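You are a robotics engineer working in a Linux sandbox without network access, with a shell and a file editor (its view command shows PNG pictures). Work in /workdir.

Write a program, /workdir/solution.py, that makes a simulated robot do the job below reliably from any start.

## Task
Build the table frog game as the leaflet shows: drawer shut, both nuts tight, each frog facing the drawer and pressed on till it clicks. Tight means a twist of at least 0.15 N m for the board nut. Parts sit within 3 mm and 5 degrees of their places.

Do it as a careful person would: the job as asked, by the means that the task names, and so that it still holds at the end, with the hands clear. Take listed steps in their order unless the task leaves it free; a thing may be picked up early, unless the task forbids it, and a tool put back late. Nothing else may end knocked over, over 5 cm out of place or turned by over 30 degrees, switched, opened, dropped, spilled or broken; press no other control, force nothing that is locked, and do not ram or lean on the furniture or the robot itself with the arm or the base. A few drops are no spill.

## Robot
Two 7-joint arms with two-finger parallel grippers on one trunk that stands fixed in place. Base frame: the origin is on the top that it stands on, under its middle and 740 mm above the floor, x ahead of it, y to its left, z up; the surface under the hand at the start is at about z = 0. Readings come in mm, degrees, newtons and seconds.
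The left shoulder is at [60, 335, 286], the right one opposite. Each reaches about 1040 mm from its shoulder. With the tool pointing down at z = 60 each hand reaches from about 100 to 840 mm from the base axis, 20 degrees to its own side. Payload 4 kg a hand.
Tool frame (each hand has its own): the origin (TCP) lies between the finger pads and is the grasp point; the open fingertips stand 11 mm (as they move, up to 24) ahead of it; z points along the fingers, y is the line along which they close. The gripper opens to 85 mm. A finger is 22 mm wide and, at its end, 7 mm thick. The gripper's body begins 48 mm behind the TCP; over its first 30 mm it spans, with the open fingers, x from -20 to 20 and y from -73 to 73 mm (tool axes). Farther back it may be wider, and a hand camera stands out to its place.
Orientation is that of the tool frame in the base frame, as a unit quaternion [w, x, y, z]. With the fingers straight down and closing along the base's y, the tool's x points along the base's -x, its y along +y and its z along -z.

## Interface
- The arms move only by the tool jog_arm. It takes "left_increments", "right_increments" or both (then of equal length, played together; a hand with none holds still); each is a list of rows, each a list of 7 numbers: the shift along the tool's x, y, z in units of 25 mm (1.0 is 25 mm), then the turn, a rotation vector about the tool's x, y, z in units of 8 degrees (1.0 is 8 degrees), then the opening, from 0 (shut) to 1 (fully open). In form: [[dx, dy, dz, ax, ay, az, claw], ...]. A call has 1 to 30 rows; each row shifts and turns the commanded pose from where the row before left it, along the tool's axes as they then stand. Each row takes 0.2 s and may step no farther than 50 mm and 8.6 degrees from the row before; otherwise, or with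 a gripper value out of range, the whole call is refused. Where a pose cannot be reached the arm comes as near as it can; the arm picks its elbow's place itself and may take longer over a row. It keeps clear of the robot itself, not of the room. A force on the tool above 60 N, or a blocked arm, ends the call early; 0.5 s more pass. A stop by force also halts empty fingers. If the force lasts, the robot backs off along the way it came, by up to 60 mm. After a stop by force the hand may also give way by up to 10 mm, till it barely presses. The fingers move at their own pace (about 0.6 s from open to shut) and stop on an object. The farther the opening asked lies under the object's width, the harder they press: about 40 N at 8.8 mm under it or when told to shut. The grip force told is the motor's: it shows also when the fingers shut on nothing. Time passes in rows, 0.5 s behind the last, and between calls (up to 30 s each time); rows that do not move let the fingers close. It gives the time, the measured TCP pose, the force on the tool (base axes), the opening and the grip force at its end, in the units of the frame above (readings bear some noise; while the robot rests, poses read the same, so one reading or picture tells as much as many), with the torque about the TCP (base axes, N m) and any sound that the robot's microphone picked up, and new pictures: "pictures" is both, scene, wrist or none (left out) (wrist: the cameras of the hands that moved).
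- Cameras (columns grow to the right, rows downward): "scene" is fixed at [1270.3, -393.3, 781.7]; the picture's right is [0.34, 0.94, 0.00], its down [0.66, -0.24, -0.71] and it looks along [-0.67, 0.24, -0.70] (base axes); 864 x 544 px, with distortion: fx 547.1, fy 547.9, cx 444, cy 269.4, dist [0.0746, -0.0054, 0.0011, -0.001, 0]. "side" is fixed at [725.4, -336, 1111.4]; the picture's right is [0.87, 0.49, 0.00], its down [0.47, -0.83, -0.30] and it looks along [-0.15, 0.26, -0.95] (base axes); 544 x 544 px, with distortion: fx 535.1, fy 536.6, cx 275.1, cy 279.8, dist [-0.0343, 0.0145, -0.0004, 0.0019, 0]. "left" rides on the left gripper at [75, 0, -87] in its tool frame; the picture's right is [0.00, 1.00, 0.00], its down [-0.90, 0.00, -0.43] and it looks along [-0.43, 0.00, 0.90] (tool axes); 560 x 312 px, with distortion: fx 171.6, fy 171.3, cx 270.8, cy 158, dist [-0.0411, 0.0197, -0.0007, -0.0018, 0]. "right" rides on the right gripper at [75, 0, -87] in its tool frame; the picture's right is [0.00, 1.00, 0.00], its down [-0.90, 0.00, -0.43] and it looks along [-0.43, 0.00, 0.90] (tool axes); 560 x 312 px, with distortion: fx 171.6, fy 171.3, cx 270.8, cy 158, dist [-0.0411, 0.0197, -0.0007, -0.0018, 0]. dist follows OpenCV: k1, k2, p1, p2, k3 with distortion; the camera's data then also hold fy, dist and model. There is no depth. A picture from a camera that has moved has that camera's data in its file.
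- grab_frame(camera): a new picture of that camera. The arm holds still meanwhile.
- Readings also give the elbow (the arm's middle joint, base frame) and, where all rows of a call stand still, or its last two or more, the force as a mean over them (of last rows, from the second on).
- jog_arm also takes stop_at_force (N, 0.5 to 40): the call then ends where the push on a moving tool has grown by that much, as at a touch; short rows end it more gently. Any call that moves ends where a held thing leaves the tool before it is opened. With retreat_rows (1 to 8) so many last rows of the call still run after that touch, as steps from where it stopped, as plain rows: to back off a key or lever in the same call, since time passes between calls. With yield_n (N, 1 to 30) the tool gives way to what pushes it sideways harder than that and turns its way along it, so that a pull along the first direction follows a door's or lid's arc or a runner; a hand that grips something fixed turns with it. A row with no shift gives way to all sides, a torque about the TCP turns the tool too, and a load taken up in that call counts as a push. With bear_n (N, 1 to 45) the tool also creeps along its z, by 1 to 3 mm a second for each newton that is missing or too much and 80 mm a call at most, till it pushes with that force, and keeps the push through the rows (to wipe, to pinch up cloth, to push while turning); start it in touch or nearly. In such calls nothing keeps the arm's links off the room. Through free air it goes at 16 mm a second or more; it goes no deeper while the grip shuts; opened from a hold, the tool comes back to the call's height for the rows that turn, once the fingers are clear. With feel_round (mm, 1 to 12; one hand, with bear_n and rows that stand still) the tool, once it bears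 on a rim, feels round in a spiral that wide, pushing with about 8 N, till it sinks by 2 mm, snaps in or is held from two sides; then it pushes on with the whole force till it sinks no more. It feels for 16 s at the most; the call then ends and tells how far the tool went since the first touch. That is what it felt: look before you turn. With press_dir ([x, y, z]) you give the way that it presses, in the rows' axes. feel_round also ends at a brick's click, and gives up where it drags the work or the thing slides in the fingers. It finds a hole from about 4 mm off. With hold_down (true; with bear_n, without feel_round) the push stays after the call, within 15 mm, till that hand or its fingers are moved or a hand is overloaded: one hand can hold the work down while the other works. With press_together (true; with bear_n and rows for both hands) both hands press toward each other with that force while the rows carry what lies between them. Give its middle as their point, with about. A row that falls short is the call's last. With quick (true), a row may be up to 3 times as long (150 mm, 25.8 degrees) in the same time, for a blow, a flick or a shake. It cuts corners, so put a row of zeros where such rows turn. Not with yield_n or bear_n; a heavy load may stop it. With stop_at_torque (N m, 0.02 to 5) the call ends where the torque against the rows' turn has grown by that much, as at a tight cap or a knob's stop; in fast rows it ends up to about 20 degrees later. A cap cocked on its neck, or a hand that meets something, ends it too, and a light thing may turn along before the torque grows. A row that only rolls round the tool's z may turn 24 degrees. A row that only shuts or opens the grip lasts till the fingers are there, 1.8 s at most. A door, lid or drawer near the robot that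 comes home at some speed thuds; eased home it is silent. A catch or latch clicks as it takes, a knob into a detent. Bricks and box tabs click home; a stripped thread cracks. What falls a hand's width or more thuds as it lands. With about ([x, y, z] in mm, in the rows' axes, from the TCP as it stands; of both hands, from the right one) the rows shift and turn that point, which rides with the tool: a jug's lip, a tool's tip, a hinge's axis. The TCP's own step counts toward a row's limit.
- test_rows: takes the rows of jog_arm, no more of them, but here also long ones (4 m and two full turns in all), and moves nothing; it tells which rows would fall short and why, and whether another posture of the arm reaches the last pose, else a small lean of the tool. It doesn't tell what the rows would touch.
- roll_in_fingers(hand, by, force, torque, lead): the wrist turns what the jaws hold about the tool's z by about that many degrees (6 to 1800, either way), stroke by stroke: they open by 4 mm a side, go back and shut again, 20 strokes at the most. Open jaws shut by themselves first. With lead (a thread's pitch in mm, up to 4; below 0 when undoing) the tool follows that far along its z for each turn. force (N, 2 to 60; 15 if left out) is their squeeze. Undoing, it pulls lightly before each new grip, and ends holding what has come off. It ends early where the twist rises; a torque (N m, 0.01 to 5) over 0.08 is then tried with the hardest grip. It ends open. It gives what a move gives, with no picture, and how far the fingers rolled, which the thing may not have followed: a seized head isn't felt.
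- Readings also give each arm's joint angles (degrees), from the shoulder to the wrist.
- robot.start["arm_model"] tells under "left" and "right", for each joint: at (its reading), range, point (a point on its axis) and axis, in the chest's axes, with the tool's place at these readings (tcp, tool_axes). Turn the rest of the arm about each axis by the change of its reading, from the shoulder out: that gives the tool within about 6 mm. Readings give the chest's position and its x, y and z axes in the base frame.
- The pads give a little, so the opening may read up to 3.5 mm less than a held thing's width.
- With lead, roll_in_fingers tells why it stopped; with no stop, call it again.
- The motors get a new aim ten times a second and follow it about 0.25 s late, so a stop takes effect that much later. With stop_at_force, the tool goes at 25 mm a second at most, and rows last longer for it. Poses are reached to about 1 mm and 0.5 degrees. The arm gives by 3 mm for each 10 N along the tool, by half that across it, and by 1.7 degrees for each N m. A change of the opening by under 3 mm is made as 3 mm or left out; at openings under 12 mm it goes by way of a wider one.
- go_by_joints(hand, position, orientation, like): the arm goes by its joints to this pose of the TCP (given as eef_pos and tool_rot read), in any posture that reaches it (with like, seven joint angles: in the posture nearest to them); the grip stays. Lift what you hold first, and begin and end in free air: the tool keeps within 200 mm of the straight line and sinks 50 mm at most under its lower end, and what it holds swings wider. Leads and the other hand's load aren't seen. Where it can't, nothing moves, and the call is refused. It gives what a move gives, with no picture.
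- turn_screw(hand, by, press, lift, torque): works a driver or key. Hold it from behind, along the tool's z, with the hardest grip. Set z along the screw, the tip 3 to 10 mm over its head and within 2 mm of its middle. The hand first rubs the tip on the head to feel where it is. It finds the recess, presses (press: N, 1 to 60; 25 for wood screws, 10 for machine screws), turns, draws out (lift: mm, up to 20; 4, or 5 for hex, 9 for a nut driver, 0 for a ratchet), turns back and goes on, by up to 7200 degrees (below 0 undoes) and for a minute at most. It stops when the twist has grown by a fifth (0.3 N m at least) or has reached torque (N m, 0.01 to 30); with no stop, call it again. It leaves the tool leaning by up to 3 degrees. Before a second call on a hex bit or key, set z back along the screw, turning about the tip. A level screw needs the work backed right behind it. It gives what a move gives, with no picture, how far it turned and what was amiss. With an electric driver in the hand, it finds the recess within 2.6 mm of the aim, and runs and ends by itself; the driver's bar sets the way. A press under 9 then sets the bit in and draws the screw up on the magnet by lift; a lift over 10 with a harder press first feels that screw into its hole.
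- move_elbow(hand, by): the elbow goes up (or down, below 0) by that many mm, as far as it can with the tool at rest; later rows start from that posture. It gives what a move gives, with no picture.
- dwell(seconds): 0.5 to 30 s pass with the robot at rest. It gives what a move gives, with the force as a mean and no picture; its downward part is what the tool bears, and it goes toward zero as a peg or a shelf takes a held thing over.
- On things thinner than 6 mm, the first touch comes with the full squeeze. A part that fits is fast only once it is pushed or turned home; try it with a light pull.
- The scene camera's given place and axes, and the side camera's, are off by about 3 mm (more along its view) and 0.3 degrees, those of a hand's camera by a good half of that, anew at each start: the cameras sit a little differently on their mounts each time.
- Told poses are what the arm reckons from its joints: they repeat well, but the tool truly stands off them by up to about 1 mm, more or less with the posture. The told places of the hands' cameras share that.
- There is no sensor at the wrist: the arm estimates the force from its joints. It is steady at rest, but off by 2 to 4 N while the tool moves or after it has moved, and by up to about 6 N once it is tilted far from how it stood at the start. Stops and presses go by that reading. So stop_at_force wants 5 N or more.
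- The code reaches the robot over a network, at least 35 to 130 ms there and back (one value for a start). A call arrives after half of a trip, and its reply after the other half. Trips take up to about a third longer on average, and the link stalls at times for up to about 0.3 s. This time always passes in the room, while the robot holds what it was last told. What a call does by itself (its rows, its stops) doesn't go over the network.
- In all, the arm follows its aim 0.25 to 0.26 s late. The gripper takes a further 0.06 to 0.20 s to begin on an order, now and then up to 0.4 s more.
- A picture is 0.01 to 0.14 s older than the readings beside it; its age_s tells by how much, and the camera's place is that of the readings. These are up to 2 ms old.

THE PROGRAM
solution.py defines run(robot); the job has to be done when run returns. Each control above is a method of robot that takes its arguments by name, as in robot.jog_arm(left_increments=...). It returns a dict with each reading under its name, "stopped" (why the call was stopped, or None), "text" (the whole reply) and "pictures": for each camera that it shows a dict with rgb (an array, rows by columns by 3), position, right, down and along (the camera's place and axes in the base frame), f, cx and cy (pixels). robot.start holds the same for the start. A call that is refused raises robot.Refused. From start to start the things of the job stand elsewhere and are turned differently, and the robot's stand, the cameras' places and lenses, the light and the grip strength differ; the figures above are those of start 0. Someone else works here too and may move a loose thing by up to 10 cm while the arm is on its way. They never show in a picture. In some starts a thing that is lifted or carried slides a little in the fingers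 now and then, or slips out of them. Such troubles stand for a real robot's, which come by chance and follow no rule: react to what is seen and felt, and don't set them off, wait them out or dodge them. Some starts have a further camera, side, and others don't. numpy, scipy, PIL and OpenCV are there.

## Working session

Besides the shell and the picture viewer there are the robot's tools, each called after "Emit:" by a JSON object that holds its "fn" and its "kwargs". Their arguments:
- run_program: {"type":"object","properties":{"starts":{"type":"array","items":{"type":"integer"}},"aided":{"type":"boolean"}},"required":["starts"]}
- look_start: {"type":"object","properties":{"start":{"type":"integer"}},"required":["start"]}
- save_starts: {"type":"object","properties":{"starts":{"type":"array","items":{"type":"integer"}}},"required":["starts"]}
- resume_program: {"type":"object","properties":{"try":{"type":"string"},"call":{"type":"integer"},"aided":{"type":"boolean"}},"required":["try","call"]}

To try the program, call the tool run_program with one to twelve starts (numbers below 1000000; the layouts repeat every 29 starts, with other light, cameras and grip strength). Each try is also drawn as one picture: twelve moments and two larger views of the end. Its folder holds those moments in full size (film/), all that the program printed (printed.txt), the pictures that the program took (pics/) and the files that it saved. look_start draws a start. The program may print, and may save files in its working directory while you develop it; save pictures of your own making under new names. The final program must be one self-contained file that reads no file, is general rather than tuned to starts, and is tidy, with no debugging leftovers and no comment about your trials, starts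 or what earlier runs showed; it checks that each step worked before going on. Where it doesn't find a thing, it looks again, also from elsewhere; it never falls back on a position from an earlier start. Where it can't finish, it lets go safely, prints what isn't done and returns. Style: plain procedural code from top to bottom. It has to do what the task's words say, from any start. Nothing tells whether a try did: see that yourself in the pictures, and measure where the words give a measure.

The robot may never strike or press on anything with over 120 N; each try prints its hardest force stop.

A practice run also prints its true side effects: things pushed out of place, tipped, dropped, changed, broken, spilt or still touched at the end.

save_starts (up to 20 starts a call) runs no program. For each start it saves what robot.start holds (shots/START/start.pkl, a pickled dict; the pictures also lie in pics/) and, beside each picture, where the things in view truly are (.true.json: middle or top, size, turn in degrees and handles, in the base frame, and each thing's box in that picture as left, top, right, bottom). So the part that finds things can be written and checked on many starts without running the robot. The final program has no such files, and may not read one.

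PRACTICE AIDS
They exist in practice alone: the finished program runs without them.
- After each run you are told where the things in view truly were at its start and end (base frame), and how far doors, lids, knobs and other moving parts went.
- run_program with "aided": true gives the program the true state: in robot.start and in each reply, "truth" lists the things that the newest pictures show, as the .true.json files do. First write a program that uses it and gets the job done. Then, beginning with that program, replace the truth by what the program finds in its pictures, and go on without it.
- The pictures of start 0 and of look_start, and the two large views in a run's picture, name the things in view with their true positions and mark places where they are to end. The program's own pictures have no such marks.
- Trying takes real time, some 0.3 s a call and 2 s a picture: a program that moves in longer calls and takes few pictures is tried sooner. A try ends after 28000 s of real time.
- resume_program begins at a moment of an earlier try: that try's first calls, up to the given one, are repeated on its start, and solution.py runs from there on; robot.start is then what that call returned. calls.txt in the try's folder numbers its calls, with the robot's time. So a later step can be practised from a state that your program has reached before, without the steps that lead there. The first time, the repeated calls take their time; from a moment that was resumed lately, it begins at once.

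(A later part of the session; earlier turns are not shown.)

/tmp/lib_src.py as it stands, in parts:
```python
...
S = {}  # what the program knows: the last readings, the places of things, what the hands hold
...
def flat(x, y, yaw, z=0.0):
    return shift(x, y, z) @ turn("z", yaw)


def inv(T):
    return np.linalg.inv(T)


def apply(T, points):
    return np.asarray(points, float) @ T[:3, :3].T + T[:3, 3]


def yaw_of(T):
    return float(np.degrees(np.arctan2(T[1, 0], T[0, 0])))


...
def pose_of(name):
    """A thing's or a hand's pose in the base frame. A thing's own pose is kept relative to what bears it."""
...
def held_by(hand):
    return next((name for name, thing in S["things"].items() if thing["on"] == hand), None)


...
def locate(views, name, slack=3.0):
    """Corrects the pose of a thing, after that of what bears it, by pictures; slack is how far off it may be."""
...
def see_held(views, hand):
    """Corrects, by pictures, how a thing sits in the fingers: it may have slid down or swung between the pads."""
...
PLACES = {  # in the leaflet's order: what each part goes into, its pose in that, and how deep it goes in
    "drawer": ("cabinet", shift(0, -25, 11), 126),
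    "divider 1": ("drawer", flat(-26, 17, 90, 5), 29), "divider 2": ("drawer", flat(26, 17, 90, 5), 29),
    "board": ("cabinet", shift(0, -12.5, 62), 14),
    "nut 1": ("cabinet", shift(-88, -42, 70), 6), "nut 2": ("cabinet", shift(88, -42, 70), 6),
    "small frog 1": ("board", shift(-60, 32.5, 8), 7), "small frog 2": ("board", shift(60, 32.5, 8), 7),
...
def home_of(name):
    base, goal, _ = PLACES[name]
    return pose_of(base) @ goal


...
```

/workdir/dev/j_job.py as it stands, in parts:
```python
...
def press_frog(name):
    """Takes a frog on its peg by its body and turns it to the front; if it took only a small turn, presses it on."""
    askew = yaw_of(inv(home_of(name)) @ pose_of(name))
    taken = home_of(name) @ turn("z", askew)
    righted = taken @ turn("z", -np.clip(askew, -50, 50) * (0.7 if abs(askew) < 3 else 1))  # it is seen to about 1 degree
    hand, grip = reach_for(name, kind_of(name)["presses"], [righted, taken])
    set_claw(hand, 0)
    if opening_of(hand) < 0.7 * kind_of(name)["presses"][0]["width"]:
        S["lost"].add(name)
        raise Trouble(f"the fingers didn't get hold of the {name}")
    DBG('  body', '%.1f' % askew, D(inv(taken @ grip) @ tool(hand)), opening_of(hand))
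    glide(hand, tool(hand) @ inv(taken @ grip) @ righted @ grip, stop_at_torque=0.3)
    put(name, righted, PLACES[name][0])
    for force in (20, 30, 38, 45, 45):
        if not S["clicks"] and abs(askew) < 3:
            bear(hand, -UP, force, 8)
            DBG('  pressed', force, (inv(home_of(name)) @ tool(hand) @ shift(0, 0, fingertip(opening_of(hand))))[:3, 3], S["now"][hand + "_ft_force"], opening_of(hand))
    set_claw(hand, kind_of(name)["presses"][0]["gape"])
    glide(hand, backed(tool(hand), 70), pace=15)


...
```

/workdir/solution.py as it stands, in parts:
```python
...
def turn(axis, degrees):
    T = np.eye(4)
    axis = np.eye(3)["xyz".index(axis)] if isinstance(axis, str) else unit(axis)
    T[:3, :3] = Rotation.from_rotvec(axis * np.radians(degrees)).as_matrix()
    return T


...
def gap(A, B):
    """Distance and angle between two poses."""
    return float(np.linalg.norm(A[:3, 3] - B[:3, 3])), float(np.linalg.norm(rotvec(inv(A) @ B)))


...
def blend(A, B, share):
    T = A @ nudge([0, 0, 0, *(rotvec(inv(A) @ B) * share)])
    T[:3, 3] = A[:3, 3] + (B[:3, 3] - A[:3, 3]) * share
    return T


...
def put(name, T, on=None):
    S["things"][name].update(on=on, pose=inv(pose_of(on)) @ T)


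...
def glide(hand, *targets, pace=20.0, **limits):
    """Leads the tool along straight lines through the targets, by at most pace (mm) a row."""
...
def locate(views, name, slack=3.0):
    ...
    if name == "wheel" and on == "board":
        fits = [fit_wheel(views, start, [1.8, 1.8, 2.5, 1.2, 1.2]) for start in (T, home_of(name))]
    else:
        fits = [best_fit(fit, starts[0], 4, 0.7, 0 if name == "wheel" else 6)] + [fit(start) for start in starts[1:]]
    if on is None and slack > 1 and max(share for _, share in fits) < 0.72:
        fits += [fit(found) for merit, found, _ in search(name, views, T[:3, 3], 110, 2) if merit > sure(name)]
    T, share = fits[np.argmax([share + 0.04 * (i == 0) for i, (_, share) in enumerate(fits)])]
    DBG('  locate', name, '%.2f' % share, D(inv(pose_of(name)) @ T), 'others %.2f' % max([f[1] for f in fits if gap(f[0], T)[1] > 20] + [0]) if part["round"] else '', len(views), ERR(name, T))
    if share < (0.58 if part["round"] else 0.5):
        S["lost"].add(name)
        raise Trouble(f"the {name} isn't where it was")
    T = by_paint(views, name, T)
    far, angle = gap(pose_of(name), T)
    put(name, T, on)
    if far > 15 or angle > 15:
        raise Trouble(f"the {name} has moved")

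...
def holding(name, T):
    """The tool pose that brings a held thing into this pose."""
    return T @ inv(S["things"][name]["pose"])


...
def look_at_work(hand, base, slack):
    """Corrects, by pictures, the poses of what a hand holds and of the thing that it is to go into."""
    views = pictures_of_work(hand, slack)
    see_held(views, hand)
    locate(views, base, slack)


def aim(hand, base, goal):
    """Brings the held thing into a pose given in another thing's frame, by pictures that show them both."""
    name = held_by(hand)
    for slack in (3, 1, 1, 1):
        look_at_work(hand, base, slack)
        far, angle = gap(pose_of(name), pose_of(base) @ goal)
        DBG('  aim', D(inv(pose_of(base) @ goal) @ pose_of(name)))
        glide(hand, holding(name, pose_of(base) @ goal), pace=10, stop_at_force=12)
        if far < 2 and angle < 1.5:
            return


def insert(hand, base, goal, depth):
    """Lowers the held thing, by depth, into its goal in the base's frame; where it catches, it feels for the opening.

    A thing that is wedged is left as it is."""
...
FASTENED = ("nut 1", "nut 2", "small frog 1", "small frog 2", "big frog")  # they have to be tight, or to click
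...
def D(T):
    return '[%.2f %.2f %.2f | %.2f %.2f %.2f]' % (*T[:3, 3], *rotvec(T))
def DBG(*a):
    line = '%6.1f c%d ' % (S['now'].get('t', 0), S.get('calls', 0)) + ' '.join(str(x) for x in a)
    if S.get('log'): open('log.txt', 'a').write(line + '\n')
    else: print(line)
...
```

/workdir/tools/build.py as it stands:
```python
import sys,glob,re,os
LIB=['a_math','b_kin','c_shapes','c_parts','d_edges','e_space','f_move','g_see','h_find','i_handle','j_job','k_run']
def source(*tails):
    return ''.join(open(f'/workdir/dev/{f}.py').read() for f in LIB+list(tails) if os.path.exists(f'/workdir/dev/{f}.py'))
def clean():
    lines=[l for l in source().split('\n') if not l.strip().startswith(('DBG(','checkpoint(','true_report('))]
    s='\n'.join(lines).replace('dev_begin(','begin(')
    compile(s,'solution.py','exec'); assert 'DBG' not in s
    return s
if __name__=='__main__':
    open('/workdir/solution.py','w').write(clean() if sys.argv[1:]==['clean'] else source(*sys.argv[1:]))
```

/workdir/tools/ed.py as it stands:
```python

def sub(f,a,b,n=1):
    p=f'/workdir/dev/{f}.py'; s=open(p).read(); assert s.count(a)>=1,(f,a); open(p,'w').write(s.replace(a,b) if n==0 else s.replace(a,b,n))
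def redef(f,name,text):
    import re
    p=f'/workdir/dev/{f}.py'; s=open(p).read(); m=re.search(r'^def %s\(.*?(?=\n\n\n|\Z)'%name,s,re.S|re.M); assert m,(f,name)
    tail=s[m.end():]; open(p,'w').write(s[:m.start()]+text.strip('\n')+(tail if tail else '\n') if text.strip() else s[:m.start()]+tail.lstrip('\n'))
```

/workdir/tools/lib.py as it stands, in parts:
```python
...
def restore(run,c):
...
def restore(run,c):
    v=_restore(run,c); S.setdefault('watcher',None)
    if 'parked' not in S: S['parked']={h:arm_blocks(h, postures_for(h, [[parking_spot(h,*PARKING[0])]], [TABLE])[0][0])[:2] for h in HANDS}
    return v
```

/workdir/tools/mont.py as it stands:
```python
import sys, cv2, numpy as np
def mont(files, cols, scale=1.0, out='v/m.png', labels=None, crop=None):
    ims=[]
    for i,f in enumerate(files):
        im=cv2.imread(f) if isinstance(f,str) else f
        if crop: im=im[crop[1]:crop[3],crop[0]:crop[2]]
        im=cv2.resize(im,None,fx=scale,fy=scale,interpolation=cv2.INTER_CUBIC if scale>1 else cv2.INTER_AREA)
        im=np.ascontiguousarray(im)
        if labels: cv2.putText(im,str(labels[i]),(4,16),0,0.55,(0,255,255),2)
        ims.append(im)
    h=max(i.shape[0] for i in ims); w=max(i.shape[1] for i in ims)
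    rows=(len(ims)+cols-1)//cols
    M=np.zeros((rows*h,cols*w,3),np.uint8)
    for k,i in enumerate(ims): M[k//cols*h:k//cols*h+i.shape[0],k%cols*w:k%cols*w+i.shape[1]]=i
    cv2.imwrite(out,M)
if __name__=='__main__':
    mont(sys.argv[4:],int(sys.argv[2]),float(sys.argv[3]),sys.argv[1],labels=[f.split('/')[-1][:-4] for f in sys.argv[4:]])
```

```bash
cd /workdir && cat > /tmp/n4.py <<'E'
exec(open('/workdir/tools/lib.py').read())
import re,io,contextlib
part=int(sys.argv[1]); jobs=[]
for f in sorted(glob.glob('runs/02[5789]_*/log.txt')+glob.glob('runs/030_*/log.txt')):
    L=open(f).read().split('\n'); run=f[5:8]+'_'+f.split('start')[1].split('/')[0]
    for i,l in enumerate(L):
        if 'nut down' in l:
            cs=[]; j=i-1
            while j>0 and 'pick ' not in L[j] and 'grasp' not in L[j] and 'fetch' not in L[j]:
                if '  aim' in L[j]: cs.append(int(L[j].split()[1][1:]))
                j-=1
            jobs.append((run,cs[::-1]))
for run,cs in jobs[part::2]:
    out=[]
    for joint in (0,1):
        with contextlib.redirect_stdout(io.StringIO()):
            first=restore(run,cs[0]); hand=first['camera']; name=held_by(hand); things=S['things']; sh=[]
            try:
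                for k,c in enumerate(cs):
                    v=restore(run,c); S['things']=things
                    see_held([v],hand); locate([v]+([first] if joint and k else []),'cabinet',1 if k else 3)
            except Trouble as t: out.append('TROUBLE'); continue
        tr=S['truth']; cab=[t for t in tr if 'cabinet' in t['name']][0]
        nut=min([t for t in tr if 'nut' in t['name']],key=lambda t:np.linalg.norm(t['centre']-pose_of(name)[:3,3]))
        true=apply(inv(flat(*cab['centre'][:2],yaw_of(pose_of('cabinet')))),nut['centre'])[:2]-PLACES[name][1][:2,3]
        seen=apply(inv(home_of(name))@pose_of(name),(0,0,6.5))[:2]
        out.append('%.2f %.2f'%tuple(seen-true))
    print(run,cs[0],len(cs),*out,flush=True)
E
(python3 /tmp/n4.py 0 > /tmp/n4_0.txt 2>&1 & python3 /tmp/n4.py 1 > /tmp/n4_1.txt 2>&1; wait); cat /tmp/n4_?.txt | python3 -c "
import sys,numpy as np
R=[l.split() for l in sys.stdin]; G=[r for r in R if len(r)==7]; print([r for r in R if len(r)!=7][:8])
A=np.array([[float(x) for x in r[3:]] for r in G]); a=np.hypot(*A[:,:2].T); b=np.hypot(*A[:,2:].T)
print(len(A),'rms',np.sqrt((a**2).mean()),np.sqrt((b**2).mean()),'top',np.sort(a)[-5:].round(1),np.sort(b)[-5:].round(1))
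for r,x,y in zip(G,a,b):
    if max(x,y)>1.5: print(r)"
```

```text
[['028_30', '293', '2', '-0.06', '0.53', 'TROUBLE']]
68 rms 1.1132120986005265 1.0773879087322045 top [1.8 1.8 1.9 2.1 2.7] [1.8 1.8 1.8 2.1 2.5]
['025_11', '313', '2', '1.31', '0.77', '1.24', '0.60']
['027_18', '257', '2', '-0.06', '1.72', '-0.11', '1.68']
['027_19', '360', '2', '-0.61', '1.66', '-0.62', '1.68']
['029_37', '295', '3', '-1.18', '-2.38', '-1.20', '-2.21']
['029_39', '281', '2', '-0.82', '-1.41', '-0.61', '-1.29']
['029_41', '660', '2', '0.66', '-1.39', '0.63', '-1.40']
['025_14', '379', '3', '-1.19', '-1.46', '-1.20', '-0.99']
['028_31', '296', '2', '-1.22', '0.82', '-1.39', '0.84']
['029_36', '340', '2', '-0.77', '-1.29', '-0.54', '-1.25']
['029_37', '262', '2', '-1.82', '-1.08', '-1.85', '-0.90']
['029_38', '234', '2', '-1.21', '-1.32', '-1.17', '-1.40']
['030_44', '227', '2', '-0.81', '-1.24', '-1.09', '-1.04']
['030_55', '265', '2', '0.55', '1.60', '0.52', '1.68']
```

```bash
cd /workdir && cat runs/0{27,28,29,30}_*/log.txt | grep "locate nut" | awk '{print $6}' | sort -n | head -14 | tr '\n' ' '; cat runs/0{27,28,29,30}_*/log.txt | grep -c "locate nut"; grep -H "locate nut . 0.[56]" runs/0{27,28,29,30}_*/log.txt | cut -c1-150; grep -n "^def put" -A8 dev/e_space.py; grep -n "^def blend" -A5 dev/a_math.py
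```

```text
0.00 0.19 0.25 0.25 0.39 0.64 0.76 0.77 0.78 0.78 0.78 0.79 0.79 0.79 162
runs/030_start54/log.txt: 773.7 c237   locate nut 2 0.64 [1.00 0.43 -0.08 | -0.00 0.00 6.00]  1 ERR 0.2 -0.6 -0.5 y4.0 t0.0
49:def put(name, T, on=None):
50-    S["things"][name].update(on=on, pose=inv(pose_of(on)) @ T)
51-
52-
53-def rides(name, bearer):
54-    return name == bearer or (name in S["things"] and rides(S["things"][name]["on"], bearer))
55-
56-
57-def held_by(hand):
73:def blend(A, B, share):
74-    T = A @ nudge([0, 0, 0, *(rotvec(inv(A) @ B) * share)])
75-    T[:3, 3] = A[:3, 3] + (B[:3, 3] - A[:3, 3]) * share
76-    return T
77-
78-
```

```bash
cd /workdir && cat > /tmp/e2.py <<'E'
exec(open('/workdir/tools/ed.py').read())
sub('i_handle','if share < (0.58 if part["round"] else 0.5):','if share < (0.58 if name in FASTENED else 0.5):')
redef('i_handle','aim','''def aim(hand, base, goal):
    """Brings the held thing into a pose given in another thing's frame, by pictures that show them both.

    If the pictures go on disagreeing, it takes the middle of the last two."""
    name = held_by(hand)
    for slack, trust in ((3, 1), (1, 1), (1, 1), (1, 0.5)):
        before = pose_of(base)
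        look_at_work(hand, base, slack)
        put(base, blend(before, pose_of(base), trust), S["things"][base]["on"])
        far, angle = gap(pose_of(name), pose_of(base) @ goal)
        DBG('  aim', D(inv(pose_of(base) @ goal) @ pose_of(name)))
        glide(hand, holding(name, pose_of(base) @ goal), pace=10, stop_at_force=12)
        if far < 2 and angle < 1.5:
            return
''')
sub('j_job','''    righted = taken @ turn("z", -np.clip(askew, -50, 50) * (0.7 if abs(askew) < 3 else 1))  # it is seen to about 1 degree
''','''    slight = abs(askew) < 3  # then a part of it is the pictures' error
    righted = taken @ turn("z", -0.7 * askew if slight else -np.clip(askew, -50, 50))
''')
sub('j_job','if not S["clicks"] and abs(askew) < 3:','if slight and not S["clicks"]:')
E
python3 /tmp/e2.py && python3 tools/build.py clean && awk 'length>120' solution.py | wc -l && diff bak/clean/031.py solution.py; python3 -m pyflakes solution.py 2>&1 | head; head -30 /tmp/b5.py; sed -n 1,60p tools/mock.py
```

```text
0
1779c1779
<     if share < (0.58 if part["round"] else 0.5):
---
>     if share < (0.58 if name in FASTENED else 0.5):
2130c2130,2132
<     """Brings the held thing into a pose given in another thing's frame, by pictures that show them both."""
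---
>     """Brings the held thing into a pose given in another thing's frame, by pictures that show them both.
> 
>     If the pictures go on disagreeing, it takes the middle of the last two."""
2132c2134,2135
<     for slack in (3, 1, 1, 1):
---
>     for slack, trust in ((3, 1), (1, 1), (1, 1), (1, 0.5)):
>         before = pose_of(base)
2133a2137
>         put(base, blend(before, pose_of(base), trust), S["things"][base]["on"])
2205c2209,2210
<     return is_in(name) and far < 2.5 and all(home[:3, i] @ T[:3, i] > np.cos(np.radians(4)) for i in axes)
---
>     least = np.cos(np.radians(5 if name in S["fast"] else 4))
>     return is_in(name) and far < 2.5 and all(home[:3, i] @ T[:3, i] > least for i in axes)
2370a2376,2395
> def press_frog(name):
>     """Takes a frog on its peg by its body and turns it to the front; if it took only a small turn, presses it on."""
>     askew = yaw_of(inv(home_of(name)) @ pose_of(name))
>     taken = home_of(name) @ turn("z", askew)
>     slight = abs(askew) < 3  # then a part of it is the pictures' error
>     righted = taken @ turn("z", -0.7 * askew if slight else -np.clip(askew, -50, 50))
>     hand, grip = reach_for(name, kind_of(name)["presses"], [righted, taken])
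>     set_claw(hand, 0)
>     if opening_of(hand) < 0.7 * kind_of(name)["presses"][0]["width"]:
>         S["lost"].add(name)
>         raise Trouble(f"the fingers didn't get hold of the {name}")
>     glide(hand, tool(hand) @ inv(taken @ grip) @ righted @ grip, stop_at_torque=0.3)
>     put(name, righted, PLACES[name][0])
>     for force in (20, 30, 38, 45, 45):
>         if slight and not S["clicks"]:
>             bear(hand, -UP, force, 8)
>     set_claw(hand, kind_of(name)["presses"][0]["gape"])
>     glide(hand, backed(tool(hand), 70), pace=15)
> 
> 
2372c2397
<     """Sets a frog on its peg; once it is seen there, takes it by its body, turns it to the front and presses it on."""
---
>     """Sets a frog on its peg and, once it is seen there, presses it on; after its click it can't be turned any more."""
2374c2399,2403
<     if name not in S["fast"] and not (is_in(name) and gap(pose_of(name), home_of(name))[0] < 3):
---
>     on_peg = is_in(name) and gap(pose_of(name), home_of(name))[0] < 3
>     clicked = name in S["fast"]
>     if on_peg and not clicked:
>         press_frog(name)
>     elif not clicked:
2379,2394d2407
<     else:
<         askew = yaw_of(inv(home_of(name)) @ pose_of(name))
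<         taken = home_of(name) @ turn("z", askew)
<         righted = taken @ turn("z", -np.clip(askew, -50, 50))
<         hand, grip = reach_for(name, kind_of(name)["presses"], [righted, taken])
<         set_claw(hand, 0)
<         if opening_of(hand) < 0.7 * kind_of(name)["presses"][0]["width"]:
<             S["lost"].add(name)
<             raise Trouble(f"the fingers didn't get hold of the {name}")
<         glide(hand, tool(hand) @ inv(taken @ grip) @ righted @ grip, stop_at_torque=0.3)
<         put(name, righted, base)
<         for force in (20, 30, 38, 45, 45):
<             if not S["clicks"] and abs(askew) < 5:
<                 bear(hand, -UP, force, 8)
<         set_claw(hand, kind_of(name)["presses"][0]["gape"])
<         glide(hand, backed(tool(hand), 70), pace=15)
2397a2411
>     return on_peg and clicked
python3.13: No module named pyflakes
exec(open('/workdir/tools/mock.py').read())
import time
m=mock('25_12',916,[916]); name='backboard'; part=KINDS[name]
_l=locate; locate=lambda *a,**k:None; see_held=lambda *a:None
_p=pick
def pick(n,o): m.width=o['width']; _p(n,o)
for T in (flat(700,230,45)@part['rests'][1], flat(760,90,100)@part['rests'][2],flat(250,0,10)@part['rests'][2]):
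  put(name,T); m.width=None
  for i in range(5):
    t0=time.time()
    try: print(fetch(name,track_of(name))); let_go(S['things'][name]['on']); break
    except Trouble as t: print(t,P(pose_of(name)),'%.0f s'%(time.time()-t0)); S['lost'].clear()
m=mock('25_14',318,[318]); name='nut 1'; put(name,pose_of(name)@KINDS['nut']['rests'][1])
print(fetch(name,track_of(name)))
m=mock('25_15',97,[97]); 
try: slide_in('right','drawer')
except Trouble as t: print(t)
park('right')
exec(open('/workdir/tools/lib.py').read())
class Mock:
    """kinematic stand-in; pictures come from a list of stored views"""
    class Refused(Exception): pass
    def __init__(s,views): s.views=views; s.start={'pictures':{}}; s.n=0; s.width=None
    def setq(s,h,q):
        T=forward(h,q)[2][0]; x,y,z,w=Rotation.from_matrix(T[:3,:3]).as_quat()
        S['now']={**S['now'],h+'_joint angles':q,h+'_eef_pos':T[:3,3]-S['bias'][h],h+'_tool_rot':[w,x,y,z],'stopped':None,h+'_ft_force':[0,0,0],h+'_grip_force':0}
        return S['now']
    def go_by_joints(s,hand,like,**k): return s.setq(hand,np.array(like))
    def jog_arm(s,**k):
        for h in HANDS:
            if h+'_increments' in k:
                q=joints(h); T=tool(h)
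                for r in k[h+'_increments']:
                    assert np.linalg.norm(r[:3])*25<=50 and np.linalg.norm(r[3:6])*8<=8.6,r
                    T=T@nudge([*np.multiply(r[:3],25),*np.multiply(r[3:6],8)]); q=follow(h,q,T,6)[0][0]
                s.setq(h,q)
                if r[6]>0 or not held_by(h): S['now'][h+'_gripper_width']=r[6]*85 if r[6]>0 else s.width or 0
        return S['now']
    def roll_in_fingers(s,**k): return {**S['now'],'stopped':'twist'}
def mock(run,c,calls):
    restore(run,c); views=[V(run,'v%04d'%c) for c in calls]; m=Mock(views); S['robot']=m
    def lk(cam): m.n+=1; return views[m.n%len(views)]
    globals()['look']=lk; return m
```

```bash
cd /workdir && cp solution.py bak/clean/034.py && timeout 500 python3 /tmp/b5.py 2>&1 | tail -3 | cut -c1-150; cmp solution.py bak/clean/034.py
```

```text
 295.9 c97   witness 0.15 [-2.69 -1.01 -2.14 | -0.01 -0.01 0.11]
 295.9 c97   slid [-0.00 0.00 0.00 | -0.00 -0.00 0.00] [0, 0, 0]
 295.9 c97   back out 0.9999999999993037 (np.int64(7), np.int64(11)) 3.6163032225366774
```

Emit:
{"fn": "run_program", "kwargs": {"starts": [68,69,70,71,72,73,74,75,76,77,78,79]}}

```text
start 68: the program ran to its end; ended at 1601 s after 599 calls; force stops 0; side effects: none; picture: runs/034_start68/film.png
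truly, at the start (base frame, mm): frog game cabinet middle [453.0, 22.0, 40.0], turned 101.0 degrees; lane drawer middle [909.0, -124.0, 19.0], turned 154.0 degrees; lane divider middle [657.0, -65.0, 26.0], turned -12.0 degrees; lane divider middle [668.0, -16.0, 26.0], turned -12.0 degrees; painted backboard middle [678.0, 33.0, 74.0], turned -12.0 degrees; hole board middle [206.0, -39.0, 19.0], turned -10.0 degrees; mill wheel middle [363.0, -172.0, 13.0], turned 1.0 degrees; board nut middle [150.0, 161.0, 7.0], turned 162.0 degrees; board nut middle [33.0, -189.0, 7.0], turned 136.0 degrees; big brass frog middle [237.0, -213.0, 19.0], turned 128.0 degrees; small brass frog middle [147.0, -250.0, 14.0], turned 1.0 degrees; small brass frog middle [290.0, 95.0, 14.0], turned -134.0 degrees; leaflet middle [395.0, 281.0, 133.0], turned 1.0 degrees; board holder middle [668.0, -16.0, 11.0], turned -12.0 degrees
truly, at the end (base frame, mm): frog game cabinet middle [450.0, -51.0, 40.0], turned 27.0 degrees; lane drawer middle [462.0, -74.0, 30.0], turned 27.0 degrees; lane divider middle [431.0, -71.0, 32.0], turned 117.0 degrees; lane divider middle [477.0, -47.0, 32.0], turned 117.0 degrees; painted backboard middle [421.0, 5.0, 126.0], turned 27.0 degrees; hole board middle [456.0, -62.0, 81.0], turned 27.0 degrees; mill wheel middle [468.0, -86.0, 91.0], turned 27.0 degrees; board nut middle [548.0, -48.0, 76.0], turned 80.0 degrees; board nut middle [391.0, -128.0, 76.0], turned 149.0 degrees; big brass frog middle [442.0, -35.0, 98.0], turned 27.0 degrees; small brass frog middle [495.0, -7.0, 92.0], turned 26.0 degrees; small brass frog middle [388.0, -61.0, 92.0], turned 28.0 degrees; leaflet middle [395.0, 281.0, 133.0], turned 1.0 degrees
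the big frog has moved
the big frog has moved
the backboard lies otherwise than it seemed
The game is built.

start 69: the program ran to its end; ended at 1913 s after 681 calls; force stops 0; side effects: none; picture: runs/034_start69/film.png
truly, at the start (base frame, mm): frog game cabinet middle [484.0, 45.0, 40.0], turned 0.0 degrees; lane drawer middle [884.0, -174.0, 19.0], turned 75.0 degrees; lane divider middle [670.0, 0.0, 26.0], turned -9.0 degrees; lane divider middle [678.0, 50.0, 26.0], turned -9.0 degrees; painted backboard middle [686.0, 99.0, 74.0], turned -9.0 degrees; hole board middle [184.0, 97.0, 19.0], turned -82.0 degrees; mill wheel middle [499.0, -126.0, 13.0], turned 117.0 degrees; board nut middle [37.0, 110.0, 7.0], turned -33.0 degrees; board nut middle [335.0, -196.0, 7.0], turned -146.0 degrees; big brass frog middle [222.0, -92.0, 19.0], turned -106.0 degrees; small brass frog middle [139.0, -66.0, 14.0], turned 124.0 degrees; small brass frog middle [300.0, 160.0, 14.0], turned 133.0 degrees; leaflet middle [524.0, 323.0, 133.0], turned -3.0 degrees; board holder middle [678.0, 50.0, 11.0], turned -9.0 degrees
truly, at the end (base frame, mm): frog game cabinet middle [376.0, -102.0, 40.0], turned 165.0 degrees; lane drawer middle [383.0, -77.0, 30.0], turned 165.0 degrees; lane divider middle [403.0, -100.0, 32.0], turned -105.0 degrees; lane divider middle [354.0, -86.0, 32.0], turned -105.0 degrees; painted backboard middle [359.0, -162.0, 126.0], turned 164.0 degrees; hole board middle [379.0, -89.0, 81.0], turned 165.0 degrees; mill wheel middle [386.0, -63.0, 91.0], turned 165.0 degrees; board nut middle [302.0, -38.0, 76.0], turned 112.0 degrees; board nut middle [472.0, -85.0, 76.0], turned -172.0 degrees; big brass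 frog middle [371.0, -119.0, 98.0], turned 164.0 degrees; small brass frog middle [313.0, -104.0, 92.0], turned 164.0 degrees; small brass frog middle [429.0, -135.0, 92.0], turned 165.0 degrees; leaflet middle [524.0, 323.0, 133.0], turned -3.0 degrees
the nut 1 slipped out of the fingers
the small frog 1 slipped out of the fingers
the fingers didn't get hold of the wheel
the backboard lies otherwise than it seemed
The game is built.

start 70: the program ran to its end; ended at 1840 s after 629 calls; force stops 0; side effects: none; picture: runs/034_start70/film.png
truly, at the start (base frame, mm): frog game cabinet middle [482.0, -14.0, 40.0], turned 0.0 degrees; lane drawer middle [938.0, 27.0, 19.0], turned -27.0 degrees; lane divider middle [687.0, -121.0, 26.0], turned -19.0 degrees; lane divider middle [703.0, -73.0, 26.0], turned -19.0 degrees; painted backboard middle [719.0, -26.0, 74.0], turned -19.0 degrees; hole board middle [288.0, 47.0, 19.0], turned -85.0 degrees; mill wheel middle [539.0, -203.0, 13.0], turned -134.0 degrees; board nut middle [155.0, -11.0, 7.0], turned 94.0 degrees; board nut middle [186.0, -166.0, 7.0], turned -167.0 degrees; big brass frog middle [90.0, 95.0, 19.0], turned 145.0 degrees; small brass frog middle [278.0, -303.0, 14.0], turned -95.0 degrees; small brass frog middle [428.0, -149.0, 14.0], turned 103.0 degrees; leaflet middle [353.0, 286.0, 133.0], turned 1.0 degrees; board holder middle [703.0, -73.0, 11.0], turned -19.0 degrees
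truly, at the end (base frame, mm): frog game cabinet middle [477.0, -51.0, 40.0], turned -30.0 degrees; lane drawer middle [463.0, -73.0, 30.0], turned -30.0 degrees; lane divider middle [449.0, -45.0, 32.0], turned 60.0 degrees; lane divider middle [494.0, -71.0, 32.0], turned 60.0 degrees; painted backboard middle [508.0, 4.0, 126.0], turned -29.0 degrees; hole board middle [471.0, -61.0, 81.0], turned -30.0 degrees; mill wheel middle [457.0, -85.0, 91.0], turned 151.0 degrees; board nut middle [379.0, -43.0, 76.0], turned 55.0 degrees; board nut middle [532.0, -131.0, 77.0], turned 148.0 degrees; big brass frog middle [486.0, -34.0, 98.0], turned -30.0 degrees; small brass frog middle [539.0, -63.0, 92.0], turned -32.0 degrees; small brass frog middle [435.0, -4.0, 92.0], turned -30.0 degrees; leaflet middle [353.0, 286.0, 133.0], turned 1.0 degrees
the backboard lies otherwise than it seemed
The game is built.

start 71: the program ran to its end; ended at 1534 s after 561 calls; force stops 0; side effects: none; picture: runs/034_start71/film.png
truly, at the start (base frame, mm): frog game cabinet middle [539.0, 33.0, 40.0], turned -99.0 degrees; lane drawer middle [941.0, -147.0, 19.0], turned 171.0 degrees; lane divider middle [742.0, -132.0, 26.0], turned 0.0 degrees; lane divider middle [742.0, -82.0, 26.0], turned 0.0 degrees; painted backboard middle [742.0, -32.0, 74.0], turned 0.0 degrees; hole board middle [303.0, 44.0, 19.0], turned -2.0 degrees; mill wheel middle [228.0, -290.0, 13.0], turned -71.0 degrees; board nut middle [203.0, 152.0, 7.0], turned 172.0 degrees; board nut middle [396.0, -165.0, 7.0], turned -1.0 degrees; big brass frog middle [132.0, -68.0, 28.0], turned 13.0 degrees; small brass frog middle [144.0, 125.0, 14.0], turned -99.0 degrees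; small brass frog middle [342.0, -134.0, 14.0], turned 76.0 degrees; leaflet middle [609.0, 273.0, 133.0], turned 5.0 degrees
truly, at the end (base frame, mm): frog game cabinet middle [525.0, -50.0, 40.0], turned 0.0 degrees; lane drawer middle [525.0, -76.0, 30.0], turned 0.0 degrees; lane divider middle [499.0, -59.0, 32.0], turned 89.0 degrees; lane divider middle [551.0, -59.0, 32.0], turned 90.0 degrees; painted backboard middle [525.0, 13.0, 126.0], turned 0.0 degrees; hole board middle [526.0, -62.0, 81.0], turned 0.0 degrees; mill wheel middle [526.0, -90.0, 91.0], turned 179.0 degrees; board nut middle [437.0, -92.0, 76.0], turned 141.0 degrees; board nut middle [613.0, -93.0, 76.0], turned -22.0 degrees; big brass frog middle [526.0, -31.0, 98.0], turned -1.0 degrees; small brass frog middle [466.0, -30.0, 92.0], turned -1.0 degrees; small brass frog middle [586.0, -31.0, 92.0], turned 0.0 degrees
the small frog 2 slipped out of the fingers
the backboard lies otherwise than it seemed
The game is built.

start 72: the program ran to its end; ended at 1930 s after 697 calls; force stops 0; side effects: none; picture: runs/034_start72/film.png
truly, at the start (base frame, mm): frog game cabinet middle [420.0, 46.0, 40.0], turned 169.0 degrees; lane drawer middle [877.0, -147.0, 19.0], turned 5.0 degrees; lane divider middle [647.0, -192.0, 26.0], turned -18.0 degrees; lane divider middle [662.0, -144.0, 26.0], turned -18.0 degrees; painted backboard middle [677.0, -96.0, 74.0], turned -18.0 degrees; hole board middle [178.0, -40.0, 19.0], turned -18.0 degrees; mill wheel middle [539.0, -94.0, 13.0], turned -62.0 degrees; board nut middle [231.0, 149.0, 7.0], turned 103.0 degrees; board nut middle [35.0, 186.0, 7.0], turned 37.0 degrees; big brass frog middle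 [279.0, -212.0, 19.0], turned 10.0 degrees; small brass frog middle [68.0, -230.0, 14.0], turned 31.0 degrees; small brass frog middle [261.0, -339.0, 14.0], turned 177.0 degrees; leaflet middle [410.0, 290.0, 133.0], turned 0.0 degrees; board holder middle [662.0, -144.0, 11.0], turned -18.0 degrees
truly, at the end (base frame, mm): frog game cabinet middle [400.0, 75.0, 40.0], turned 0.0 degrees; lane drawer middle [400.0, 48.0, 30.0], turned 0.0 degrees; lane divider middle [374.0, 66.0, 32.0], turned 90.0 degrees; lane divider middle [426.0, 65.0, 32.0], turned 90.0 degrees; painted backboard middle [400.0, 138.0, 126.0], turned 0.0 degrees; hole board middle [400.0, 62.0, 81.0], turned 0.0 degrees; mill wheel middle [400.0, 34.0, 91.0], turned 180.0 degrees; board nut middle [312.0, 33.0, 76.0], turned 84.0 degrees; board nut middle [488.0, 33.0, 76.0], turned 23.0 degrees; big brass frog middle [400.0, 93.0, 98.0], turned -1.0 degrees; small brass frog middle [460.0, 93.0, 92.0], turned 0.0 degrees; small brass frog middle [340.0, 94.0, 92.0], turned 1.0 degrees; leaflet middle [410.0, 290.0, 133.0], turned 0.0 degrees
the drawer has moved
the drawer has moved
the small frog 1 isn't where it was
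the small frog 1 isn't where it was
the small frog 2 has moved
the small frog 2 has moved
the big frog slipped out of the fingers
the big frog slipped out of the fingers
the big frog isn't where it was
the backboard lies otherwise than it seemed
The game is built.

start 73: the program ran to its end; ended at 1579 s after 562 calls; force stops 0; side effects: none; picture: runs/034_start73/film.png
truly, at the start (base frame, mm): frog game cabinet middle [462.0, -199.0, 40.0], turned 63.0 degrees; lane drawer middle [880.0, -233.0, 19.0], turned 119.0 degrees; lane divider middle [688.0, -75.0, 26.0], turned 13.0 degrees; lane divider middle [676.0, -26.0, 26.0], turned 13.0 degrees; painted backboard middle [665.0, 23.0, 74.0], turned 13.0 degrees; hole board middle [205.0, 76.0, 19.0], turned 4.0 degrees; mill wheel middle [512.0, -24.0, 13.0], turned -152.0 degrees; board nut middle [192.0, -31.0, 7.0], turned -108.0 degrees; board nut middle [187.0, -93.0, 7.0], turned 45.0 degrees; big brass frog middle [276.0, -158.0, 19.0], turned -137.0 degrees; small brass frog middle [66.0, -238.0, 14.0], turned -113.0 degrees; small brass frog middle [344.0, 27.0, 14.0], turned 180.0 degrees; leaflet middle [538.0, 266.0, 133.0], turned -3.0 degrees; board holder middle [676.0, -26.0, 11.0], turned 13.0 degrees
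truly, at the end (base frame, mm): frog game cabinet middle [462.0, -198.0, 40.0], turned 64.0 degrees; lane drawer middle [486.0, -209.0, 30.0], turned 63.0 degrees; lane divider middle [459.0, -225.0, 32.0], turned 153.0 degrees; lane divider middle [483.0, -178.0, 32.0], turned 153.0 degrees; painted backboard middle [406.0, -170.0, 126.0], turned 64.0 degrees; hole board middle [473.0, -203.0, 81.0], turned 64.0 degrees; mill wheel middle [498.0, -215.0, 91.0], turned -116.0 degrees; board nut middle [461.0, -296.0, 76.0], turned -66.0 degrees; board nut middle [539.0, -138.0, 76.0], turned 104.0 degrees; big brass frog middle [445.0, -189.0, 98.0], turned 63.0 degrees; small brass frog middle [471.0, -135.0, 92.0], turned 62.0 degrees; small brass frog middle [418.0, -243.0, 92.0], turned 65.0 degrees
the board has moved
the backboard lies otherwise than it seemed
The game is built.

start 74: the program ran to its end; ended at 1614 s after 621 calls; force stops 0; side effects: none; picture: runs/034_start74/film.png
truly, at the start (base frame, mm): frog game cabinet middle [458.0, -9.0, 40.0], turned 1.0 degrees; lane drawer middle [906.0, -42.0, 19.0], turned -143.0 degrees; lane divider middle [703.0, -142.0, 26.0], turned 16.0 degrees; lane divider middle [689.0, -94.0, 26.0], turned 16.0 degrees; painted backboard middle [675.0, -46.0, 74.0], turned 16.0 degrees; hole board middle [237.0, 18.0, 19.0], turned 4.0 degrees; mill wheel middle [346.0, -146.0, 13.0], turned -97.0 degrees; board nut middle [184.0, -212.0, 7.0], turned -21.0 degrees; board nut middle [66.0, 116.0, 7.0], turned -75.0 degrees; big brass frog middle [63.0, -93.0, 28.0], turned 11.0 degrees; small brass frog middle [248.0, -127.0, 14.0], turned 10.0 degrees; small brass frog middle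 [98.0, 171.0, 14.0], turned -67.0 degrees; leaflet middle [479.0, 243.0, 133.0], turned -7.0 degrees; board holder middle [689.0, -94.0, 11.0], turned 16.0 degrees
truly, at the end (base frame, mm): frog game cabinet middle [458.0, -10.0, 40.0], turned 0.0 degrees; lane drawer middle [458.0, -36.0, 30.0], turned 0.0 degrees; lane divider middle [432.0, -19.0, 32.0], turned 90.0 degrees; lane divider middle [484.0, -19.0, 32.0], turned 90.0 degrees; painted backboard middle [458.0, 53.0, 126.0], turned 0.0 degrees; hole board middle [458.0, -22.0, 81.0], turned 0.0 degrees; mill wheel middle [457.0, -50.0, 91.0], turned -180.0 degrees; board nut middle [370.0, -52.0, 76.0], turned 147.0 degrees; board nut middle [546.0, -53.0, 77.0], turned -93.0 degrees; big brass frog middle [458.0, 9.0, 98.0], turned -2.0 degrees; small brass frog middle [398.0, 10.0, 92.0], turned 3.0 degrees; small brass frog middle [518.0, 9.0, 92.0], turned -1.0 degrees; leaflet middle [479.0, 243.0, 133.0], turned -7.0 degrees
the fingers didn't get hold of the nut 1
the small frog 2 isn't where it was
the backboard lies otherwise than it seemed
The game is built.

start 75: the program ran to its end; ended at 2239 s after 833 calls; force stops 0; side effects: none; picture: runs/034_start75/film.png
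truly, at the start (base frame, mm): frog game cabinet middle [415.0, -109.0, 40.0], turned -12.0 degrees; lane drawer middle [859.0, -113.0, 19.0], turned -46.0 degrees; lane divider middle [624.0, -181.0, 26.0], turned -4.0 degrees; lane divider middle [628.0, -131.0, 26.0], turned -4.0 degrees; painted backboard middle [632.0, -81.0, 74.0], turned -4.0 degrees; hole board middle [320.0, 91.0, 19.0], turned -3.0 degrees; mill wheel middle [362.0, -277.0, 13.0], turned -140.0 degrees; board nut middle [134.0, 0.0, 7.0], turned 52.0 degrees; board nut middle [47.0, -206.0, 7.0], turned 46.0 degrees; big brass frog middle [146.0, -114.0, 19.0], turned 148.0 degrees; small brass frog middle [250.0, -116.0, 14.0], turned -109.0 degrees; small brass frog middle [-21.0, -128.0, 14.0], turned -123.0 degrees; leaflet middle [407.0, 292.0, 133.0], turned -2.0 degrees; board holder middle [628.0, -131.0, 11.0], turned -4.0 degrees
truly, at the end (base frame, mm): frog game cabinet middle [525.0, 52.0, 40.0], turned 106.0 degrees; lane drawer middle [551.0, 59.0, 30.0], turned 105.0 degrees; lane divider middle [542.0, 30.0, 32.0], turned -165.0 degrees; painted backboard middle [465.0, 35.0, 126.0], turned 106.0 degrees; hole board middle [538.0, 56.0, 81.0], turned 106.0 degrees; mill wheel middle [564.0, 63.0, 91.0], turned -74.0 degrees; board nut middle [542.0, 148.0, 77.0], turned -107.0 degrees; board nut middle [589.0, -22.0, 76.0], turned 141.0 degrees; big brass frog middle [508.0, 48.0, 98.0], turned 106.0 degrees; small brass frog middle [524.0, -10.0, 92.0], turned 106.0 degrees; small brass frog middle [491.0, 105.0, 92.0], turned 106.0 degrees; leaflet middle [407.0, 292.0, 133.0], turned -2.0 degrees
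the nut 1 slipped out of the fingers
the nut 1 slipped out of the fingers
the nut 2 slipped out of the fingers
the small frog 2 slipped out of the fingers
the big frog has moved
the big frog has moved
the backboard lies otherwise than it seemed
The game is built.

start 76: the program ran to its end; ended at 1926 s after 691 calls; force stops 0; side effects: none; picture: runs/034_start76/film.png
truly, at the start (base frame, mm): frog game cabinet middle [467.0, 86.0, 40.0], turned 20.0 degrees; lane drawer middle [880.0, -200.0, 19.0], turned 80.0 degrees; lane divider middle [619.0, -174.0, 26.0], turned -26.0 degrees; lane divider middle [641.0, -129.0, 26.0], turned -26.0 degrees; painted backboard middle [663.0, -84.0, 74.0], turned -26.0 degrees; hole board middle [229.0, 83.0, 19.0], turned -114.0 degrees; mill wheel middle [129.0, -235.0, 13.0], turned -62.0 degrees; board nut middle [200.0, -112.0, 7.0], turned 57.0 degrees; board nut middle [72.0, -38.0, 7.0], turned -10.0 degrees; big brass frog middle [221.0, -224.0, 19.0], turned 114.0 degrees; small brass frog middle [473.0, -203.0, 14.0], turned -27.0 degrees; small brass frog middle [323.0, -109.0, 14.0], turned 127.0 degrees; leaflet middle [441.0, 344.0, 133.0], turned -1.0 degrees; board holder middle [641.0, -129.0, 11.0], turned -26.0 degrees
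truly, at the end (base frame, mm): frog game cabinet middle [425.0, 99.0, 40.0], turned 90.0 degrees; lane drawer middle [452.0, 100.0, 30.0], turned 91.0 degrees; lane divider middle [435.0, 74.0, 32.0], turned -179.0 degrees; lane divider middle [435.0, 126.0, 32.0], turned -179.0 degrees; painted backboard middle [362.0, 98.0, 126.0], turned 90.0 degrees; hole board middle [438.0, 100.0, 81.0], turned 90.0 degrees; mill wheel middle [466.0, 100.0, 91.0], turned -90.0 degrees; board nut middle [468.0, 12.0, 76.0], turned 128.0 degrees; board nut middle [467.0, 188.0, 76.0], turned 70.0 degrees; big brass frog middle [408.0, 100.0, 98.0], turned 90.0 degrees; small brass frog middle [407.0, 160.0, 92.0], turned 89.0 degrees; small brass frog middle [407.0, 40.0, 92.0], turned 91.0 degrees; leaflet middle [441.0, 344.0, 133.0], turned -1.0 degrees
the divider 1 slipped out of the fingers
the divider 1 slipped out of the fingers
the small frog 2 slipped out of the fingers
the backboard lies otherwise than it seemed
The game is built.

start 77: the program ran to its end; ended at 1644 s after 600 calls; force stops 0; side effects: none; picture: runs/034_start77/film.png
truly, at the start (base frame, mm): frog game cabinet middle [428.0, -238.0, 40.0], turned -153.0 degrees; lane drawer middle [889.0, -156.0, 19.0], turned 107.0 degrees; lane divider middle [690.0, -34.0, 26.0], turned -10.0 degrees; lane divider middle [699.0, 15.0, 26.0], turned -10.0 degrees; painted backboard middle [707.0, 65.0, 74.0], turned -10.0 degrees; hole board middle [333.0, -12.0, 19.0], turned 8.0 degrees; mill wheel middle [640.0, -141.0, 13.0], turned -70.0 degrees; board nut middle [466.0, 20.0, 7.0], turned 0.0 degrees; board nut middle [199.0, 37.0, 7.0], turned 1.0 degrees; big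 brass frog middle [193.0, -139.0, 19.0], turned -27.0 degrees; small brass frog middle [266.0, -187.0, 14.0], turned -54.0 degrees; small brass frog middle [531.0, 66.0, 14.0], turned -95.0 degrees; leaflet middle [502.0, 238.0, 133.0], turned -1.0 degrees; board holder middle [699.0, 15.0, 11.0], turned -10.0 degrees
truly, at the end (base frame, mm): frog game cabinet middle [475.0, -175.0, 40.0], turned -44.0 degrees; lane drawer middle [456.0, -194.0, 30.0], turned -44.0 degrees; lane divider middle [450.0, -163.0, 32.0], turned 46.0 degrees; lane divider middle [487.0, -199.0, 32.0], turned 46.0 degrees; painted backboard middle [518.0, -130.0, 126.0], turned -44.0 degrees; hole board middle [466.0, -184.0, 81.0], turned -44.0 degrees; mill wheel middle [446.0, -204.0, 91.0], turned 136.0 degrees; board nut middle [508.0, -267.0, 77.0], turned -51.0 degrees; board nut middle [382.0, -144.0, 76.0], turned -52.0 degrees; big brass frog middle [487.0, -161.0, 98.0], turned -44.0 degrees; small brass frog middle [530.0, -203.0, 92.0], turned -44.0 degrees; small brass frog middle [444.0, -119.0, 92.0], turned -44.0 degrees
the cabinet slipped out of the fingers
the backboard lies otherwise than it seemed
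The game is built.

start 78: the program ran to its end; ended at 2138 s after 745 calls; force stops 0; side effects: none; picture: runs/034_start78/film.png
truly, at the start (base frame, mm): frog game cabinet middle [417.0, -17.0, 40.0], turned 14.0 degrees; lane drawer middle [898.0, -73.0, 19.0], turned -103.0 degrees; lane divider middle [680.0, 4.0, 26.0], turned -27.0 degrees; lane divider middle [703.0, 48.0, 26.0], turned -27.0 degrees; painted backboard middle [726.0, 93.0, 74.0], turned -27.0 degrees; hole board middle [195.0, 42.0, 19.0], turned 0.0 degrees; mill wheel middle [109.0, -76.0, 13.0], turned -66.0 degrees; board nut middle [6.0, -153.0, 7.0], turned -72.0 degrees; board nut middle [169.0, 216.0, 7.0], turned 118.0 degrees; big brass frog middle [237.0, -151.0, 19.0], turned -39.0 degrees; small brass frog middle [148.0, -273.0, 14.0], turned -60.0 degrees; small brass frog middle [85.0, -171.0, 14.0], turned 173.0 degrees; leaflet middle [435.0, 324.0, 133.0], turned -9.0 degrees
truly, at the end (base frame, mm): frog game cabinet middle [416.0, -17.0, 40.0], turned 13.0 degrees; lane drawer middle [422.0, -42.0, 30.0], turned 14.0 degrees; lane divider middle [392.0, -32.0, 32.0], turned 103.0 degrees; lane divider middle [443.0, -19.0, 32.0], turned 103.0 degrees; painted backboard middle [401.0, 45.0, 126.0], turned 13.0 degrees; hole board middle [419.0, -28.0, 81.0], turned 14.0 degrees; mill wheel middle [426.0, -55.0, 91.0], turned -166.0 degrees; board nut middle [512.0, -37.0, 76.0], turned -72.0 degrees; board nut middle [341.0, -78.0, 77.0], turned 123.0 degrees; big brass frog middle [412.0, 2.0, 98.0], turned 14.0 degrees; small brass frog middle [354.0, -12.0, 92.0], turned 13.0 degrees; small brass frog middle [470.0, 16.0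, 92.0], turned 14.0 degrees; leaflet middle [435.0, 324.0, 133.0], turned -9.0 degrees
the board has moved
the board slipped out of the fingers
the small frog 1 slipped out of the fingers
the small frog 1 slipped out of the fingers
the small frog 1 has moved
the small frog 2 slipped out of the fingers
the small frog 2 slipped out of the fingers
the small frog 2 slipped out of the fingers
the backboard lies otherwise than it seemed
The game is built.

start 79: the program ran to its end; ended at 1626 s after 605 calls; force stops 0; side effects: none; picture: runs/034_start79/film.png
truly, at the start (base frame, mm): frog game cabinet middle [449.0, -215.0, 40.0], turned 101.0 degrees; lane drawer middle [884.0, -178.0, 19.0], turned 55.0 degrees; lane divider middle [624.0, -154.0, 26.0], turned -24.0 degrees; lane divider middle [644.0, -109.0, 26.0], turned -24.0 degrees; painted backboard middle [664.0, -63.0, 74.0], turned -24.0 degrees; hole board middle [373.0, 26.0, 19.0], turned -33.0 degrees; mill wheel middle [72.0, -188.0, 13.0], turned 177.0 degrees; board nut middle [155.0, -258.0, 7.0], turned 67.0 degrees; board nut middle [136.0, 128.0, 7.0], turned -33.0 degrees; big brass frog middle [245.0, -226.0, 19.0], turned 121.0 degrees; small brass frog middle [145.0, -126.0, 14.0], turned 129.0 degrees; small brass frog middle [206.0, -32.0, 14.0], turned -87.0 degrees; board holder middle [644.0, -109.0, 11.0], turned -24.0 degrees; leaflet middle [418.0, 292.0, 133.0], turned 1.0 degrees
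truly, at the end (base frame, mm): frog game cabinet middle [301.0, -148.0, 40.0], turned 46.0 degrees; lane drawer middle [320.0, -165.0, 30.0], turned 46.0 degrees; lane divider middle [289.0, -172.0, 32.0], turned 136.0 degrees; lane divider middle [325.0, -135.0, 32.0], turned 136.0 degrees; painted backboard middle [256.0, -104.0, 126.0], turned 46.0 degrees; hole board middle [310.0, -156.0, 81.0], turned 46.0 degrees; mill wheel middle [329.0, -175.0, 91.0], turned -134.0 degrees; board nut middle [270.0, -240.0, 76.0], turned 100.0 degrees; board nut middle [392.0, -114.0, 76.0], turned -4.0 degrees; big brass frog middle [288.0, -135.0, 98.0], turned 46.0 degrees; small brass frog middle [246.0, -177.0, 92.0], turned 47.0 degrees; small brass frog middle [329.0, -91.0, 92.0], turned 46.0 degrees; leaflet middle [418.0, 292.0, 133.0], turned 1.0 degrees
the small frog 1 has moved
the small frog 1 lies otherwise than it seemed
the backboard lies otherwise than it seemed
The game is built.
```

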